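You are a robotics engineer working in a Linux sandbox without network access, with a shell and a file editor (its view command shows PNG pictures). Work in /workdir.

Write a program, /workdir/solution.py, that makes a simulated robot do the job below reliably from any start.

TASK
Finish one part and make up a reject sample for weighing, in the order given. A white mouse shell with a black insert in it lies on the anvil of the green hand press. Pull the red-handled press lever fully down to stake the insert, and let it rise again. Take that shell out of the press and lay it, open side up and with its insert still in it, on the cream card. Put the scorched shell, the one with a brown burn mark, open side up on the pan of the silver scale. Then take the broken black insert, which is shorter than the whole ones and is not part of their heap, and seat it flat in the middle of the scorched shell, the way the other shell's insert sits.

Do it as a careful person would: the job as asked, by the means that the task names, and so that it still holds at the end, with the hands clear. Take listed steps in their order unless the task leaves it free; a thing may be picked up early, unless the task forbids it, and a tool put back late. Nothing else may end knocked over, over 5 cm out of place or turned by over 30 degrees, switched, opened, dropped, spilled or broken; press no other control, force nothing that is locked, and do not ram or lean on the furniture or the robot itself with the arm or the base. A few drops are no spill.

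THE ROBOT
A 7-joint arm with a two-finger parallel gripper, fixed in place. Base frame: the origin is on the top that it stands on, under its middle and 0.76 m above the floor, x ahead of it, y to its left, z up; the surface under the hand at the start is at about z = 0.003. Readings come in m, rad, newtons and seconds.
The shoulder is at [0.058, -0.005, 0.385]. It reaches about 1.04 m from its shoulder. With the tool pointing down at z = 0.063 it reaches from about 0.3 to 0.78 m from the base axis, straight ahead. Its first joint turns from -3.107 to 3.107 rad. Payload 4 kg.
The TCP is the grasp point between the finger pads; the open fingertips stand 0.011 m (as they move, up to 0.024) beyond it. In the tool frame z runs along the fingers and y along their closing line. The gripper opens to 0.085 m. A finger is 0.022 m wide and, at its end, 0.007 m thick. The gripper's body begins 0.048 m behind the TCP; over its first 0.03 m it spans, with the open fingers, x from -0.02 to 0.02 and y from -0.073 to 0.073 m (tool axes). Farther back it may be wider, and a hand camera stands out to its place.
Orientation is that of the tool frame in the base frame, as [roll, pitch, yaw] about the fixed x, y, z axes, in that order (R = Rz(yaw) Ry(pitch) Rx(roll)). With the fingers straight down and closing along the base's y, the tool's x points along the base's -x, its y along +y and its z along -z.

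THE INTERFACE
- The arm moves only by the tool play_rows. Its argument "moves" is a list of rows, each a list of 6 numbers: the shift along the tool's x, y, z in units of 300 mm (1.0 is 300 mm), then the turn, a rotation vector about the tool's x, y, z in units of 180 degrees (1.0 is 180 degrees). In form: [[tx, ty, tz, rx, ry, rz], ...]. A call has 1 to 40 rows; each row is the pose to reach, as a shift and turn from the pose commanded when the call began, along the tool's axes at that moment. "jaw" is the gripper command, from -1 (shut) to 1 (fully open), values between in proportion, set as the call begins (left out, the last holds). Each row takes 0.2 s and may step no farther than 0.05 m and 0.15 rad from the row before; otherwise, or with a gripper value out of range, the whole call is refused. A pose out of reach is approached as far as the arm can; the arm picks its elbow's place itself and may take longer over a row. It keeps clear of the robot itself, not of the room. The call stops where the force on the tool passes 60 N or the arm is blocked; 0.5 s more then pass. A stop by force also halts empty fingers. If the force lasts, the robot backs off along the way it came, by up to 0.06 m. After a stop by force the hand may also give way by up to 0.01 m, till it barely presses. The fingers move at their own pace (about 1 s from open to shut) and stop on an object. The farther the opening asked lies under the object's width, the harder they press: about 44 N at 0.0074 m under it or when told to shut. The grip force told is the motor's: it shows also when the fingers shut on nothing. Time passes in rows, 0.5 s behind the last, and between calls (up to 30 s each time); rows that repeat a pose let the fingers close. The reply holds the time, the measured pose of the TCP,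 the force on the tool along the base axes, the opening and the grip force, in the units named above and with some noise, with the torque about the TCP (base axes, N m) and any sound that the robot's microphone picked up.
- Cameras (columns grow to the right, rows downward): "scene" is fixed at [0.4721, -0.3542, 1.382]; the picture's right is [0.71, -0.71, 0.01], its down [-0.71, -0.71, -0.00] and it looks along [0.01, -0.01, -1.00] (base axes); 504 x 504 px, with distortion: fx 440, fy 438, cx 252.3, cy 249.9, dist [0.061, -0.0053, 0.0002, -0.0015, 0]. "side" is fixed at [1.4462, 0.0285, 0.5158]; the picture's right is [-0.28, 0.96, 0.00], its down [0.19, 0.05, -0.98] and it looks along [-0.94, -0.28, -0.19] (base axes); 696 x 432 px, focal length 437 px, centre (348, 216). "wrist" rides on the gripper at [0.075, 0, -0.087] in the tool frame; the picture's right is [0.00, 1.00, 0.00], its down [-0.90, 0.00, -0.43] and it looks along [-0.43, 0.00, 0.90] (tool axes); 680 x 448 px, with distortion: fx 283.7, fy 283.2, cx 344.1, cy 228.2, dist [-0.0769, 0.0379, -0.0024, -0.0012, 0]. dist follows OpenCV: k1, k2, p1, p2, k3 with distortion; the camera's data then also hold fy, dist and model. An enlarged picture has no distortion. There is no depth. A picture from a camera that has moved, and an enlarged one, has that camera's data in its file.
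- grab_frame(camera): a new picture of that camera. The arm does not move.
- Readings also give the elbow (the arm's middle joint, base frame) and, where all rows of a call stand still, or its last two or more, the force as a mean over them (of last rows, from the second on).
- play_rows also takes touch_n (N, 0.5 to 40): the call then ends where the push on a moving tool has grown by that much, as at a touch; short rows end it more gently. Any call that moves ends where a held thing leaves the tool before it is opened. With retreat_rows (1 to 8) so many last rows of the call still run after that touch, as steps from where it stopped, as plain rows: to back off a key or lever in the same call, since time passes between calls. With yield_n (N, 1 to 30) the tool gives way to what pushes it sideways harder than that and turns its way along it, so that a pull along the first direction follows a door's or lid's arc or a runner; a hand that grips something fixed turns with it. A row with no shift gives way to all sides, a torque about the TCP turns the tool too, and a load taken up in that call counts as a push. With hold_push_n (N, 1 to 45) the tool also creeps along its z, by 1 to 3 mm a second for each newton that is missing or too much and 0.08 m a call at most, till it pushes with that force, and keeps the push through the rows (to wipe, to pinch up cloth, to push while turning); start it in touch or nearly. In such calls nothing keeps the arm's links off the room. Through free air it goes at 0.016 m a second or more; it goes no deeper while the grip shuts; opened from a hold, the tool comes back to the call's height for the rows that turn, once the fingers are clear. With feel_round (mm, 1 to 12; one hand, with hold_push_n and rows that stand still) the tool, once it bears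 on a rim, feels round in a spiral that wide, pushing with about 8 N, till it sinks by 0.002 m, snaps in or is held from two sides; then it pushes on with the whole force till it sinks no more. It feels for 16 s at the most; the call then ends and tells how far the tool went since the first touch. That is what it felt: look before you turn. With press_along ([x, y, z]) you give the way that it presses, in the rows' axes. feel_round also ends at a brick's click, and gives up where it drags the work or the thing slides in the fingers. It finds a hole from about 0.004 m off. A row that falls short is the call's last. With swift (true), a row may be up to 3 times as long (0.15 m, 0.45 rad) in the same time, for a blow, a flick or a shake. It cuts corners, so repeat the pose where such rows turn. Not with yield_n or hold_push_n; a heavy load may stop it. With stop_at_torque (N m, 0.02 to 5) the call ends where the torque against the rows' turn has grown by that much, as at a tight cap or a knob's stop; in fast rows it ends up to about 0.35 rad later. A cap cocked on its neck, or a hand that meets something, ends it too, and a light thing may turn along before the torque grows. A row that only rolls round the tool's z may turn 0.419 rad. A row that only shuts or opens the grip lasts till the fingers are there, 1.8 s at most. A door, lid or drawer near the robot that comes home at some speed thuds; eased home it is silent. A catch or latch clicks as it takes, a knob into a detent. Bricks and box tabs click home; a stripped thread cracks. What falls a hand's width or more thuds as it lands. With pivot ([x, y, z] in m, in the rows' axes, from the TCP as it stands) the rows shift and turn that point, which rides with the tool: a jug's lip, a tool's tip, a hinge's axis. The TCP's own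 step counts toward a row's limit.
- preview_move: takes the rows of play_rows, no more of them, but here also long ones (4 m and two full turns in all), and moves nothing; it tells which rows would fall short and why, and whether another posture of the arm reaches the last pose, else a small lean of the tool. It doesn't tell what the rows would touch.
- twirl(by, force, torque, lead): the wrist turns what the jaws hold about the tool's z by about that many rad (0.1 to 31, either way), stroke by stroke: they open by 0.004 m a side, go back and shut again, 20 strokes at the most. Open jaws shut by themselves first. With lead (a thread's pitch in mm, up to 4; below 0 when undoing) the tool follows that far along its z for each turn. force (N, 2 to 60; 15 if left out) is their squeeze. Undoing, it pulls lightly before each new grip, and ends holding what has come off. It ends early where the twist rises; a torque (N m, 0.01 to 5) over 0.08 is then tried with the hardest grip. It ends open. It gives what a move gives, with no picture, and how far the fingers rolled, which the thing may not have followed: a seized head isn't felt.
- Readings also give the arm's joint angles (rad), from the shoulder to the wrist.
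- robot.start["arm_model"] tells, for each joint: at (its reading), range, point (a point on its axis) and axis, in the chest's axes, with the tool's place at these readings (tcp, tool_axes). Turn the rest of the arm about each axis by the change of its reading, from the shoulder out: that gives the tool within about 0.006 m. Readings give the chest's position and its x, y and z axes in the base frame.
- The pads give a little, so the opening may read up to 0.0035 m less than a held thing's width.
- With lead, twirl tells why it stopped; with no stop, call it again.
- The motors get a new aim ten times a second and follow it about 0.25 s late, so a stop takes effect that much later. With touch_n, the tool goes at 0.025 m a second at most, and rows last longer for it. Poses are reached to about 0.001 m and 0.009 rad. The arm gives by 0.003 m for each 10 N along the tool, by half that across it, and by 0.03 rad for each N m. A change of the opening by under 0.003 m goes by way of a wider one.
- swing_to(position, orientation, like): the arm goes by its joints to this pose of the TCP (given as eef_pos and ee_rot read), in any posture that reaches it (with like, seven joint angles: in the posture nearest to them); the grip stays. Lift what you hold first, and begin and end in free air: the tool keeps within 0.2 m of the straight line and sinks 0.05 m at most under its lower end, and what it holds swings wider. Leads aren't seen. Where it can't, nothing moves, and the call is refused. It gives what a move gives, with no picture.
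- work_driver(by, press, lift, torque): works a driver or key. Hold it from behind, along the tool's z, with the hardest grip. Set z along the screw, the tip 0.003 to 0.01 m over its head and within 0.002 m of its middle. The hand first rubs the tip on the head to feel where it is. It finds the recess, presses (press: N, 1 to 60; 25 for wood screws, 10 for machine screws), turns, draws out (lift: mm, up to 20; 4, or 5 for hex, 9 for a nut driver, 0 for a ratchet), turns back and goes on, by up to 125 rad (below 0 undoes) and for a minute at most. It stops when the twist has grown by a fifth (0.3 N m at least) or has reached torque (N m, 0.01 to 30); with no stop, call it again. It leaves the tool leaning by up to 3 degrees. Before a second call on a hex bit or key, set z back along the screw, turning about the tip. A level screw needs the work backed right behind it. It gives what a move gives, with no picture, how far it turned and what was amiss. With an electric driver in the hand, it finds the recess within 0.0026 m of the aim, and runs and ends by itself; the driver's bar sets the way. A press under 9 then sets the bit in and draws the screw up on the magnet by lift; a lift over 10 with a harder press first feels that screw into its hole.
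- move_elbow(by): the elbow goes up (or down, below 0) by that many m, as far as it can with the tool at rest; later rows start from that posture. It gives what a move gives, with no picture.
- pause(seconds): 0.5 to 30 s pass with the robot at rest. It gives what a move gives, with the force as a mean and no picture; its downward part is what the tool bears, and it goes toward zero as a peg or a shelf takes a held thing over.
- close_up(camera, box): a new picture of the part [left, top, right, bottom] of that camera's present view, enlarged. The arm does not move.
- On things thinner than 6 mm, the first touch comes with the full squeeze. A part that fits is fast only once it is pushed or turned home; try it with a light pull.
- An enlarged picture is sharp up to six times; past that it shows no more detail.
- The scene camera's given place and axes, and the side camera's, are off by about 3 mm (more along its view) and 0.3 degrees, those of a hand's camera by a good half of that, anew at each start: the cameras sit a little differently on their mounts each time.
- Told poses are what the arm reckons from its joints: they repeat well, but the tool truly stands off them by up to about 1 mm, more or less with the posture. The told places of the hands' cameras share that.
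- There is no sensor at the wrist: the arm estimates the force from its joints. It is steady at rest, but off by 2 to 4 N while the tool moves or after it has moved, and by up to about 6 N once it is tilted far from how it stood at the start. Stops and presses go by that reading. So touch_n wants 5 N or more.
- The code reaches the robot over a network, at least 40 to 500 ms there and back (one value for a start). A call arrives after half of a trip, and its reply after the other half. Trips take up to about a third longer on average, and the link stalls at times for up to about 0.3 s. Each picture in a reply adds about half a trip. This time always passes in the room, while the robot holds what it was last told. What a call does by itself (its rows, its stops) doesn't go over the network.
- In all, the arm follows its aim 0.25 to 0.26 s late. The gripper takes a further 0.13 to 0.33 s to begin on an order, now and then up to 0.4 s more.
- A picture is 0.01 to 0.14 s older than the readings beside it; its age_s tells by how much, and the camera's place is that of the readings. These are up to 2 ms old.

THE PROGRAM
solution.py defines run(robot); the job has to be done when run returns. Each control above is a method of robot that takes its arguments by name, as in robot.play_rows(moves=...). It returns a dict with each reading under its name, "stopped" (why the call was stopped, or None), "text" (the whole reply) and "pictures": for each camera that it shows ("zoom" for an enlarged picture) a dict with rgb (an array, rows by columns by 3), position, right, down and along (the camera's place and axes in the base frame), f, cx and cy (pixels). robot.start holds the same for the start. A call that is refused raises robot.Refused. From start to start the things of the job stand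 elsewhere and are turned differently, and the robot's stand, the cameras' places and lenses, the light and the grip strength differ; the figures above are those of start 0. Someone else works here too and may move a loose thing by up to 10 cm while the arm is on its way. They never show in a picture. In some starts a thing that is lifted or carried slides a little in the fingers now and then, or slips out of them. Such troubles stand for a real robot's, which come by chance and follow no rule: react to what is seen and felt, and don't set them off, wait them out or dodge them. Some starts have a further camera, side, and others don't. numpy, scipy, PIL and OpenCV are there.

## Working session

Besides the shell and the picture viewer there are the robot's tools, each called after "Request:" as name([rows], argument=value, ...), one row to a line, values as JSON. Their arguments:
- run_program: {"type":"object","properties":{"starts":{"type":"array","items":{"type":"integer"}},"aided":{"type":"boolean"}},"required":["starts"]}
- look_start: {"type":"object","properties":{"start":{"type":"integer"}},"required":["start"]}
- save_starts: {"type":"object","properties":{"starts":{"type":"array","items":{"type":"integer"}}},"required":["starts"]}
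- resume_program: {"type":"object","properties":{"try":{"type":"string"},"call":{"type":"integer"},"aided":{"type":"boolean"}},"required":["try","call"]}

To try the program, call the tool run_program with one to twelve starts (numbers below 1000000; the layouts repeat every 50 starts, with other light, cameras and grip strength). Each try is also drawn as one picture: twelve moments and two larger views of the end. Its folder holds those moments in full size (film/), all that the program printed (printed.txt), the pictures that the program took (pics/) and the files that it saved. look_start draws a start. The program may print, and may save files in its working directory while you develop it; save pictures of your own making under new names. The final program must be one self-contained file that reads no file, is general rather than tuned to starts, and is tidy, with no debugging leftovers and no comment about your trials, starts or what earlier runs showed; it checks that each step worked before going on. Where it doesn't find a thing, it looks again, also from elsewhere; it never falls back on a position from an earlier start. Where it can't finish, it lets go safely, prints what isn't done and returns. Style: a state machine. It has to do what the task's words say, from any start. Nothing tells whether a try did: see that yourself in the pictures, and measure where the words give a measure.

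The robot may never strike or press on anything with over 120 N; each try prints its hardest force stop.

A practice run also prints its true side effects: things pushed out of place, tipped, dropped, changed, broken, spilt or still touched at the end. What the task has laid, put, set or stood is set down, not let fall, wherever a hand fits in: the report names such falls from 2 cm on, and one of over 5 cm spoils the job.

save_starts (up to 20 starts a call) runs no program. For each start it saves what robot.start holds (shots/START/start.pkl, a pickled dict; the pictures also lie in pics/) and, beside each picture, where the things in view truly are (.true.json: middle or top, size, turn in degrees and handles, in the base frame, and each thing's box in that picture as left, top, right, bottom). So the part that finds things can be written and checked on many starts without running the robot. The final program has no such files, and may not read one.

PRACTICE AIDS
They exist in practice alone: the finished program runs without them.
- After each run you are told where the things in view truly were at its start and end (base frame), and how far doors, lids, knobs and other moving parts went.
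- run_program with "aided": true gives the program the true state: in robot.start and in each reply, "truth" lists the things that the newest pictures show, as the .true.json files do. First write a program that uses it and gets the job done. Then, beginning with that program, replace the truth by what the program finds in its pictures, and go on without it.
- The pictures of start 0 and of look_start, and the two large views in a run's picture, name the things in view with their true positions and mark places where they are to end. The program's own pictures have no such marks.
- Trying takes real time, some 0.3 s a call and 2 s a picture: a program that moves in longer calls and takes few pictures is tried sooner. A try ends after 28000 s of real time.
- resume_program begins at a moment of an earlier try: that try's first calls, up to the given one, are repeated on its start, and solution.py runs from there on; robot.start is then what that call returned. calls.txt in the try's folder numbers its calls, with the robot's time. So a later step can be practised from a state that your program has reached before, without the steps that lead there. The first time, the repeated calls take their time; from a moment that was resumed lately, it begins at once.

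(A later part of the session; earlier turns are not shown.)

View /tmp/a.png

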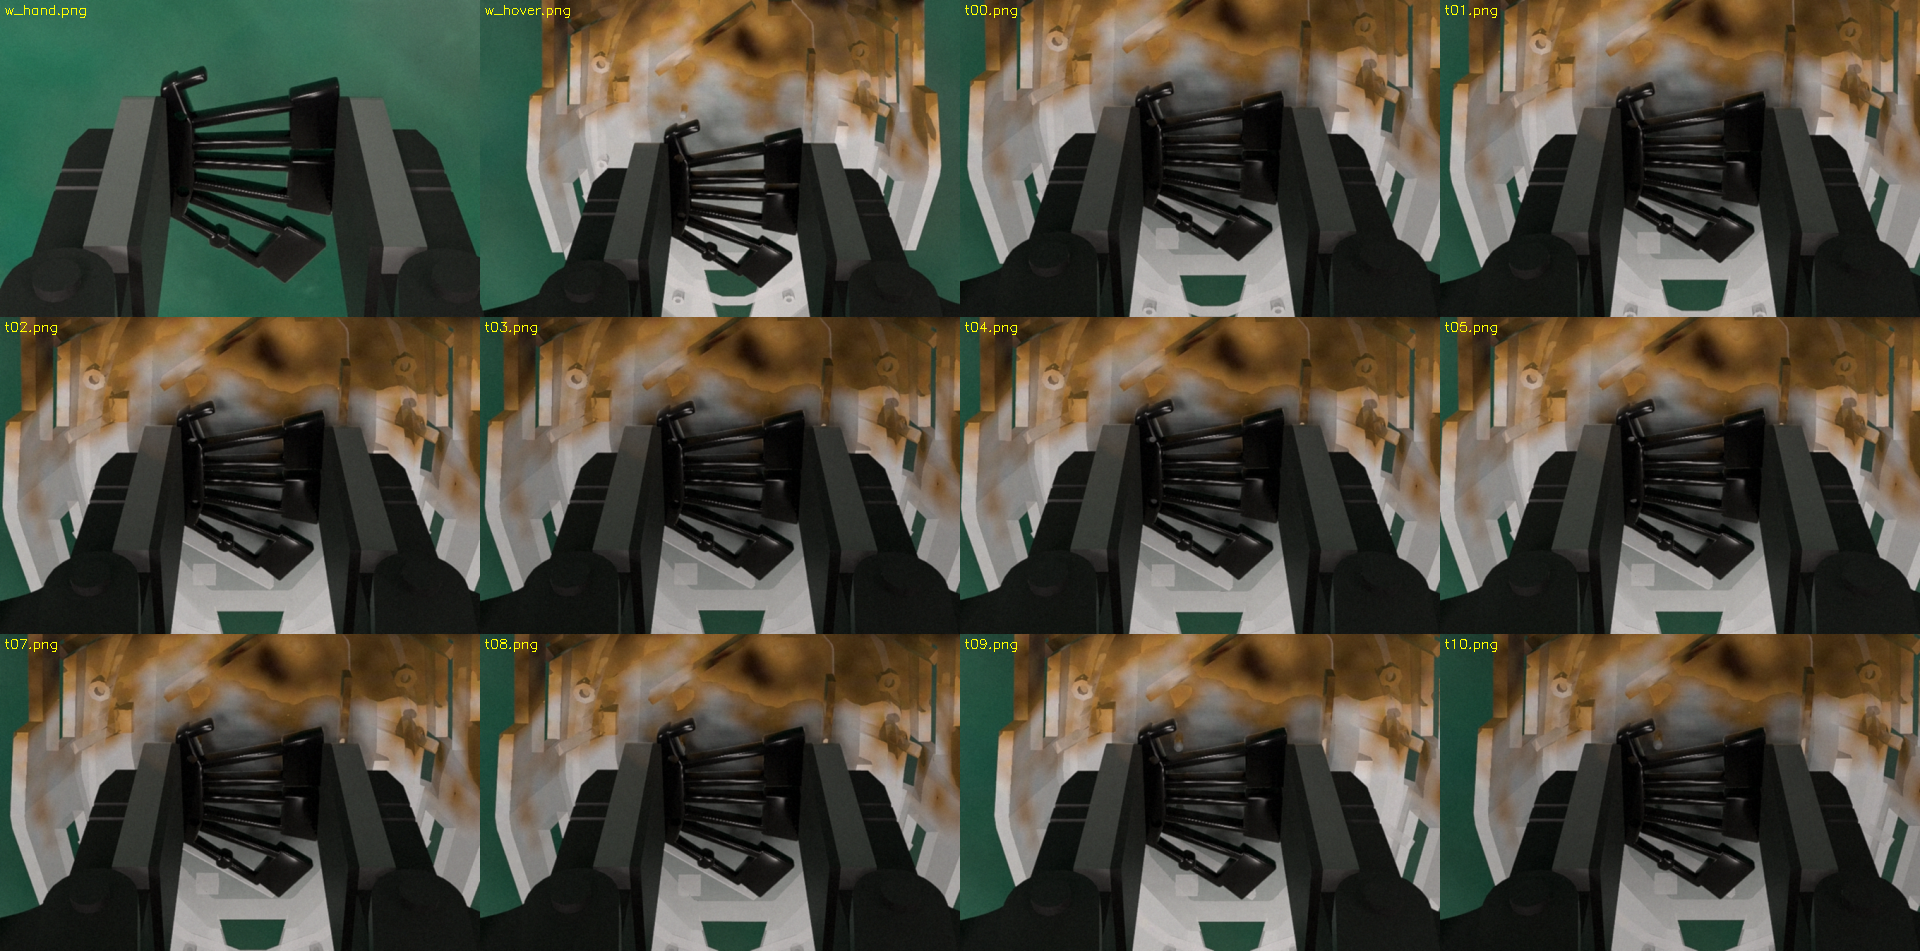

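```bash
cd /workdir; ls; ls dev runs; cat dev/base.py; cat dev/_k.py
```

```text
dev
dump.py
pics
runs
shots
solution.py
start0
dev:
_k.py
base.py
clr.py
e1.py
e2.py
e3.py
e4.py
e5.py
e6.py
e7.py
geo.py
kin.py
mont.py

runs:
003_start0
004_start0
005_start0
006_start0
007_start0
008_start0
009_start0
import numpy as np, cv2, pickle
from scipy.spatial.transform import Rotation as Rot

def unit(v):
    v=np.asarray(v,float); return v/np.linalg.norm(v)
def hv(a): return np.array([np.cos(a),np.sin(a),0.])
def toolR(yaw,pitch,roll=0.):
    """z points along heading yaw, pitch below the horizon; x (camera side) is up/forward for roll=0."""
    z=np.cos(pitch)*hv(yaw)+np.array([0,0,-np.sin(pitch)])
    x=np.sin(pitch)*hv(yaw)+np.array([0,0,np.cos(pitch)])
    return np.column_stack([x,np.cross(z,x),z])@Rot.from_rotvec([0,0,roll]).as_matrix()
def project(p,X):
    X=np.asarray(X,float); d=X-np.asarray(p['position'])
    z=d@np.asarray(p['along']); x=d@np.asarray(p['right'])/z; y=d@np.asarray(p['down'])/z
    if p.get('dist') is not None:
        k1,k2,p1,p2,k3=p['dist']; r=x*x+y*y; s=1+k1*r+k2*r*r+k3*r**3
        x,y=x*s+2*p1*x*y+p2*(r+2*x*x), y*s+p1*(r+2*y*y)+2*p2*x*y
    return np.stack([p['cx']+p['f']*x,p['cy']+p.get('fy',p['f'])*y],-1)
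class A:
    def __init__(s,robot):
        s.r=robot; s.last=robot.start; s.pics=dict(robot.start.get('pictures',{})); s.truth={}; s.up(robot.start); s.n=0
    def up(s,rep):
        if 'eef_pos' in rep: s.last=rep
        s.pics.update(rep.get('pictures') or {})
        tr=rep.get('truth')
        if tr:
            if isinstance(tr,dict): tr=tr.get('things',tr)
            for t in tr: s.truth[t['name']]=t
        return rep
    @property
    def p(s): return np.array(s.last['eef_pos'])
    @property
    def R(s): return Rot.from_euler('xyz',s.last['ee_rot']).as_matrix()
    def rows(s,poses):
        p0,R0=s.p,s.R
        return [[*map(float,R0.T@(p-p0)/0.3),*map(float,Rot.from_matrix(R0.T@R).as_rotvec()/np.pi)] for p,R in poses]
    def go(s,p,R=None,step=0.04,turn=0.12,hold=0,**kw):
        p=np.asarray(p,float); R=s.R if R is None else R
        p0,R0=s.p,s.R; w=Rot.from_matrix(R0.T@R).as_rotvec()
        n=int(max(1,np.ceil(np.linalg.norm(p-p0)/step),np.ceil(np.linalg.norm(w)/turn)))
        poses=[(p0+(p-p0)*k/n,R0@Rot.from_rotvec(w*k/n).as_matrix()) for k in range(1,n+1)]+[(p,R)]*hold
        return s.path(poses,**kw)
    def path(s,poses,**kw):
        for i in range(0,len(poses),40):
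            rep=s.up(s.r.play_rows(moves=s.rows(poses[i:i+40]),**kw))
            if rep['stopped']: print('STOP',rep['stopped']); break
        return rep
    def show(s,tag=''):
        l=s.last; print(tag,'t',l['time_s'],'p',l['eef_pos'],'rot',l['ee_rot'],'F',l['force'],'T',l['ft_torque'],'op',l['opening'],l['grip_force'],'q',l['joint angles'])
    def zoom(s,cam,X,size,name):
        p=s.up(s.r.grab_frame(camera=cam))['pictures'][cam]
        c=project(p,X); d=(np.asarray(X)-p['position'])@p['along']; h=size/2*p['f']/d
        H,W=p['rgb'].shape[:2]
        box=[int(max(0,c[0]-h)),int(max(0,c[1]-h)),int(min(W,c[0]+h)),int(min(H,c[1]+h))]
        rep=s.r.close_up(camera=cam,box=box); z=rep['pictures']['zoom']
        print(name,box,z['rgb'].shape,{k:v for k,v in z.items() if k!='rgb'})
        cv2.imwrite(name+'.png',z['rgb'][...,::-1]); pickle.dump(z,open(name+'.pkl','wb'))
        return z
from scipy.optimize import least_squares
class Kin:
    def __init__(s,start):
        m=start['arm_model']; c=np.array(start['chest position'])
        s.at=np.array(m['at']); s.rng=np.array(m['range']); s.pt=np.array(m['point'])+c; s.ax=np.array([unit(a) for a in m['axis']])
        s.tcp=np.array(m['tcp'])+c; s.R=Rot.from_matrix(np.array(m['tool_axes']).T).as_matrix()
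    def fk(s,q):
        R=np.eye(3); t=np.zeros(3); P=[]; Ax=[]
        for i in range(7):
            P.append(R@s.pt[i]+t); Ax.append(R@s.ax[i])
            Ri=cv2.Rodrigues(s.ax[i]*(q[i]-s.at[i]))[0]
            t=t+R@(s.pt[i]-Ri@s.pt[i]); R=R@Ri
        return R@s.tcp+t,R@s.R,np.array(P),np.array(Ax)
    def ik(s,p,R,q0,m=0.03,n=100):
        q=np.clip(np.array(q0,float),s.rng[:,0]+m,s.rng[:,1]-m)
        for it in range(n):
            pp,RR,P,Ax=s.fk(q)
            e=np.r_[p-pp,0.3*cv2.Rodrigues(R@RR.T)[0].ravel()]
            if np.linalg.norm(e)<3e-4: return q
            J=np.vstack([np.cross(Ax,pp-P).T,0.3*Ax.T])
            for _ in range(3):
                dq=J.T@np.linalg.solve(J@J.T+1e-4*np.eye(6),e)
                bad=((q>=s.rng[:,1]-m)&(dq>0))|((q<=s.rng[:,0]+m)&(dq<0))
                if not bad.any(): break
                J[:,bad]=0
            dq*=min(1,0.4/max(1e-9,np.abs(dq).max())); q=np.clip(q+dq,s.rng[:,0]+m,s.rng[:,1]-m)
        return None
def jaw(w): return float(np.clip(w/0.085*2-1,-1,1))
def tip(w): return np.sqrt(0.0575**2-(w/2-0.0055)**2)-0.033
def eul(R): return [float(x) for x in Rot.from_matrix(R).as_euler('xyz')]
def tr(a,name,cam='scene'):
    rep=a.up(a.r.grab_frame(camera=cam))
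    for t in rep['truth']:
        if t['name'] in name: print('   truth',t['name'],t.get('centre'),t.get('yaw'),t.get('tilt'),t.get('foot_top_z'),t.get('now'))
def pinch(c,yaw,rim,head,slope,lean,roll=1,depth=0.013):
    R=toolR(yaw+np.radians(head),np.radians(slope),roll*np.pi/2)
    t=c+hv(yaw)*rim[0]+hv(yaw+np.pi/2)*rim[1]+[0,0,rim[2]]+R[:,2]*depth
    R=R@Rot.from_rotvec([0,np.radians(lean)*roll,0]).as_matrix()
    return t-R[:,2]*tip(0),R
def near(a,name,c,cam='wrist'):
    rep=a.up(a.r.grab_frame(camera=cam))
    ts=[t for t in rep['truth'] if t['name']==name]
    if not ts: print('   none',name); return None
    t=min(ts,key=lambda t:np.linalg.norm(np.array(t['centre'])-c))
    print('   truth',t['name'],t.get('centre'),t.get('yaw'),t.get('tilt'),t.get('foot_top_z')); return t
def swing(a,K,p,R):
    rs=np.random.RandomState(0); out=[]
    for k in range(30):
        q0=np.array([np.arctan2(p[1],p[0]),0.7,0,1.8,0,0,0])+rs.randn(7)*[0.5,0.3,0.5,0.3,1.2,1,1.5]
        q=K.ik(p,R,q0)
        if q is not None and q[1]>0: out.append((K.fk(q)[2][3][2]-0.03*q[4]**2-0.02*q[6]**2+0.1*min(abs(q[5]),0.8),q))
    q=max(out,key=lambda x:x[0])[1]
    a.up(a.r.swing_to(position=[float(x) for x in p],orientation=eul(R),like=[float(x) for x in q])); a.show('swing %s'%q.round(2))
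```

```bash
cd /workdir; cat dev/geo.py dev/mont.py dev/clr.py dump.py; cat dev/e7.py; ls shots/0 shots/0/pics; cat shots/0/pics/*scene*.true.json | head -150
```

```text
from base import *
import json
def load(f):
    if f.endswith('.pkl'): return pickle.load(open(f,'rb'))
    p=json.load(open(f[:-4]+'.json')); p={k:(np.array(v) if isinstance(v,list) else v) for k,v in p.items()}
    p['rgb']=cv2.imread(f)[...,::-1].copy(); return p
def ortho(p,c,yaw,z,half=(0.08,0.06),res=0.0002):
    xs=np.arange(-half[0],half[0],res); ys=np.arange(half[1],-half[1],-res)
    X,Y=np.meshgrid(xs,ys); P=np.array([c[0],c[1],z])+X[...,None]*hv(yaw)+Y[...,None]*hv(yaw+np.pi/2)
    uv=project(p,P).astype(np.float32)
    return cv2.remap(p['rgb'],uv[...,0],uv[...,1],cv2.INTER_CUBIC)
def grid(im,half,res,step=0.01):
    im=im.copy(); o=im.copy()
    for x in np.arange(-int(half[0]/step),int(half[0]/step)+1):
        u=int(round((x*step+half[0])/res)); cv2.line(o,(u,0),(u,im.shape[0]),(255,255,0) if x else (255,0,0),1); cv2.putText(im,str(int(x*step*1000)),(u+2,12),0,0.4,(255,255,0))
    for y in np.arange(-int(half[1]/step),int(half[1]/step)+1):
        v=int(round((half[1]-y*step)/res)); cv2.line(o,(0,v),(im.shape[1],v),(255,255,0) if y else (255,0,0),1); cv2.putText(im,str(int(y*step*1000)),(2,v-2),0,0.4,(255,255,0))
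    return cv2.addWeighted(im,0.7,o,0.3,0)
def ray(p,uv):
    x=(uv[0]-p['cx'])/p['f']; y=(uv[1]-p['cy'])/p.get('fy',p['f'])
    if p.get('dist') is not None:
        x,y=cv2.undistortPoints(np.array([[[x,y]]],float),np.eye(3),np.array(p['dist'],float))[0,0]
    return unit(x*p['right']+y*p['down']+p['along'])
def tri(obs):
    A=np.zeros((3,3)); b=np.zeros(3)
    for p,uv in obs:
        d=ray(p,uv); M=np.eye(3)-np.outer(d,d); A+=M; b+=M@p['position']
    X=np.linalg.solve(A,b)
    return X,[float(np.round(np.linalg.norm(project(p,X)-uv),1)) for p,uv in obs]
import sys,cv2,numpy as np
out,cols,w=sys.argv[1],int(sys.argv[2]),int(sys.argv[3])
ims=[]
for f in sys.argv[4:]:
    im=cv2.imread(f); h=int(round(im.shape[0]*w/im.shape[1])); im=cv2.resize(im,(w,h),interpolation=cv2.INTER_AREA if w<im.shape[1] else cv2.INTER_CUBIC)
    cv2.putText(im,'/'.join(f.split('/')[-3:])[-40:],(4,14),0,0.45,(0,255,255),1); ims.append(im)
rows=[]
for i in range(0,len(ims),cols):
    r=ims[i:i+cols]; h=max(x.shape[0] for x in r)
    r=[cv2.copyMakeBorder(x,0,h-x.shape[0],0,0,0) for x in r]+[np.zeros((h,w,3),np.uint8)]*(cols-len(r))
    rows.append(np.hstack(r))
cv2.imwrite(out,np.vstack(rows))
from kin import *
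np.set_printoptions(precision=2,suppress=True,linewidth=200)
def box(x,y,b,n=6): 
    return np.array([[i,j,-k] for i in np.linspace(-x,x,n) for j in np.linspace(*y,n) for k in np.linspace(*b,n)])
G=[box(.011,(.011,.022),(0,.04)),box(.0135,(.005,.035),(.04,.055)),box(.0195,(.0,.03),(.045,.1)),box(.0375,(-.03,.03),(.1,.25)),box(.02,(0,.045),(.09,.25))]
for t in np.linspace(0,1,8): G.append(box(.01,(.031+t*.023,.043+t*.023),(.046+t*.04,.058+t*.04),3))
G=np.vstack(G); G=np.vstack([G,G*[1,-1,1]])
CAM=box(.02,(-.025,.025),(.10,.14))+[.075,0,0]
piv=np.array([0.621,-0.604,0]); ay=np.radians(-30.8); sh=np.array([0.537,-0.595,0.115]); sy=np.radians(-49)
def clear(P):
    Q=np.column_stack([(P-piv)@hv(ay),(P-piv)@hv(ay-np.pi/2),P[:,2]])
    out=[]
    for lo,hi in(((-.103,.002,.194),(-.055,.051,.31)),((-.114,.025,.209),(-.098,.039,.223)),((-.114,.025,.268),(-.098,.039,.282)),((-.10,.05,.2),(-.055,.06,.29)),((-.115,-.135,.19),(-.045,-.065,.31)),((-.1,-.1,.2),(-.06,.0,.31)),((-.088,.022,.15),(-.066,.044,.2))):
        out.append(np.linalg.norm(np.maximum(np.maximum(np.array(lo)-Q,Q-np.array(hi)),0),axis=1).min())
    return np.array(out)*1000
def pinch(c,yaw,rim,head,slope,lean,roll=1):
    R=toolR(yaw+np.radians(head),np.radians(slope),roll*np.pi/2)
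    t=c+hv(yaw)*rim[0]+hv(yaw+np.pi/2)*rim[1]+[0,0,rim[2]]+R[:,2]*0.013
    R=R@Rot.from_rotvec([0,np.radians(lean)*roll,0]).as_matrix()
    return t,R
st=pickle.load(open(f'../shots/0/start.pkl','rb')); K=Kin(st); rs=np.random.RandomState(0)
def best(p,R):
    out=[]
    for k in range(25):
        q0=np.array([np.arctan2(p[1],p[0]),0.7,0,1.8,0,0,0])+rs.randn(7)*[0.7,0.3,0.8,0.3,1.5,1,1.5]
        q=K.ik(p,R,q0)
        if q is not None and q[1]>0: out.append((K.fk(q)[2][3][2],q))
    out.sort(key=lambda x:-x[0]); return out[0][1] if out else None
for name,rim,head,slope,leans in(('diag',(-.0495,-.0232,.0245),53,55,(0,)),('diag',(-.0495,-.0232,.0245),53,65,(0,10,15,20,25)),('end',(-.062,0,.023),0,57,(0,-10))):
    for lean in leans:
        t,R=pinch(sh,sy,rim,head,slope,lean)
        print(name,slope,lean,'heading',np.degrees(np.arctan2(R[1,2],R[0,2])-sy).round(),'pitch',np.degrees(np.arcsin(-R[2,2])).round(),clear(t+np.vstack([G,CAM])@R.T))
        for card,y in(((0.27,-0.38,0.004),-45),((0.307,-0.376,.004),-52)):
            t,R=pinch(np.array(card),np.radians(y),rim,head,slope,lean); print('     ',best(t-R[:,2]*0.024,R))
import json,pickle,glob,sys,numpy as np,os
for i in sorted(int(d) for d in os.listdir('shots')):
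    s=pickle.load(open(f'shots/{i}/start.pkl','rb'))
    T={}
    for f in glob.glob(f'shots/{i}/pics/*.true.json'):
        for t in json.load(open(f))['things']: T[t['name']]=t
    def g(n,k='centre'):
        t=T.get(n)
        return '----' if t is None else '%.3f,%.3f,%4.0f'%(t[k][0],t[k][1],t.get('yaw',0))
    L=T['press lever']
    print('%2d'%i,len(s['pictures']),'piv',L['pivot'][:2],L['axis'][:2],'sh',g('mouse shell'),'cd',g('batch card'),'pan',g('bench scale pan','top'),'sc',g('scorched mouse shell'),'ins',g('broken button insert'), set(T)-{'press lever','mouse shell','batch card','bench scale pan','scorched mouse shell','broken button insert','mouse shell seat'} or '')
def run(robot):
    a=A(robot); T=a.truth; K=Kin(robot.start)
    sc=np.array(T['scorched mouse shell']['centre']); scy=np.radians(T['scorched mouse shell']['yaw']); sc[2]=0
    ins=np.array(T['broken button insert']['centre']); iy=np.radians(T['broken button insert']['yaw'])
    R=toolR(iy,np.pi/2)
    swing(a,K,ins+[0,0,0.15],R)
    p=ins*[1,1,0]+[0,0,tip(0.038)]+hv(iy)*0.0063
    a.go(p+[0,0,0.012],R,jaw=jaw(0.038)); a.go(p+[0,0,0.012],R)
    a.go(p-[0,0,0.005],R,step=0.002,touch_n=5); a.show('touch')
    a.go([*p[:2],a.p[2]+0.0012],R); a.show()
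    a.go(a.p,R,jaw=jaw(0.02),hold=5); a.show('shut'); near(a,'broken button insert',ins)
    z0=a.p[2]
    a.go(a.p+[0,0,0.06],R); a.zoom('wrist',a.p-[0,0,0.022],0.05,'w_hand')
    R2=toolR(scy,np.pi/2)
    a.go([sc[0],sc[1],z0+0.06],R2,step=0.02); a.go([sc[0],sc[1],z0+0.02],R2); a.show(); near(a,'broken button insert',ins)
    a.zoom('wrist',sc+[0,0,0.01],0.07,'w_hover')
    ex,ey=hv(scy),hv(scy+np.pi/2)
    def loc(p): return np.round(np.array([(p-sc)@ex,(p-sc)@ey,p[2]-z0])*1000,1)
    for k,(dx,dy) in enumerate([(-3,0),(-2,0),(-1,0),(0,0),(1,0),(2,0),(3,0),(0,-2),(0,-1),(0,1),(0,2),(-1,1),(1,1),(-1,-1),(1,-1)]):
        t=sc+ex*dx/1000+ey*dy/1000+[0,0,z0+0.010]
        tr=[]
        a.go([*a.p[:2],t[2]],R2,step=0.004)
        for i in range(3):
            a.go(t,R2); tr.append(loc(a.p))
        a.go(t-[0,0,0.010],R2,step=0.001,touch_n=5)
        print((dx,dy),*tr,'->',loc(a.p),a.last['force'],a.last['opening'])
        a.zoom('wrist',a.p-[0,0,0.022],0.06,'t%02d'%k)
shots/0:
pics
start.pkl

shots/0/pics:
000_scene.json
000_scene.png
000_scene.true.json
000_side.json
000_side.png
000_side.true.json
000_wrist.json
000_wrist.png
000_wrist.true.json
{"time_s": 0.0, "things": [{"name": "press lever", "centre": [0.606, -0.625, 0.364], "handles": [[0.591, -0.653, 0.472]], "moves": "turns", "axis": [0.86, -0.51, 0.0], "pivot": [0.621, -0.604, 0.275], "now": -0.0, "shut_open": [0.0, 110.0], "box": [347, 271, 401, 324]}, {"name": "mouse shell", "centre": [0.537, -0.595, 0.129], "size": [0.128, 0.08, 0.028], "yaw": -49.0, "tilt": 0, "foot_top_z": [0.115, 0.143], "box": [300, 281, 336, 308]}, {"name": "batch card", "centre": [0.354, -0.452, 0.003], "size": [0.127, 0.076, 0.0], "yaw": -45.0, "tilt": 0, "foot_top_z": [0.003, 0.004], "box": [221, 286, 262, 311]}, {"name": "scorched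 mouse shell", "centre": [0.609, -0.157, 0.014], "size": [0.128, 0.08, 0.028], "yaw": -81.0, "tilt": 0, "foot_top_z": [0.0, 0.028], "box": [213, 157, 252, 191]}, {"name": "bench scale pan", "top": [0.494, -0.298, 0.021], "size": [0.146, 0.14], "yaw": -45.0}, {"name": "broken button insert", "centre": [0.554, 0.066, 0.002], "size": [0.042, 0.028, 0.004], "yaw": -88.0, "tilt": 0, "foot_top_z": [0.0, 0.004], "box": [163, 131, 177, 143]}, {"name": "mouse shell seat", "top": [0.609, -0.157, 0.002], "size": [0.062, 0.033], "yaw": -81.0}]}
```

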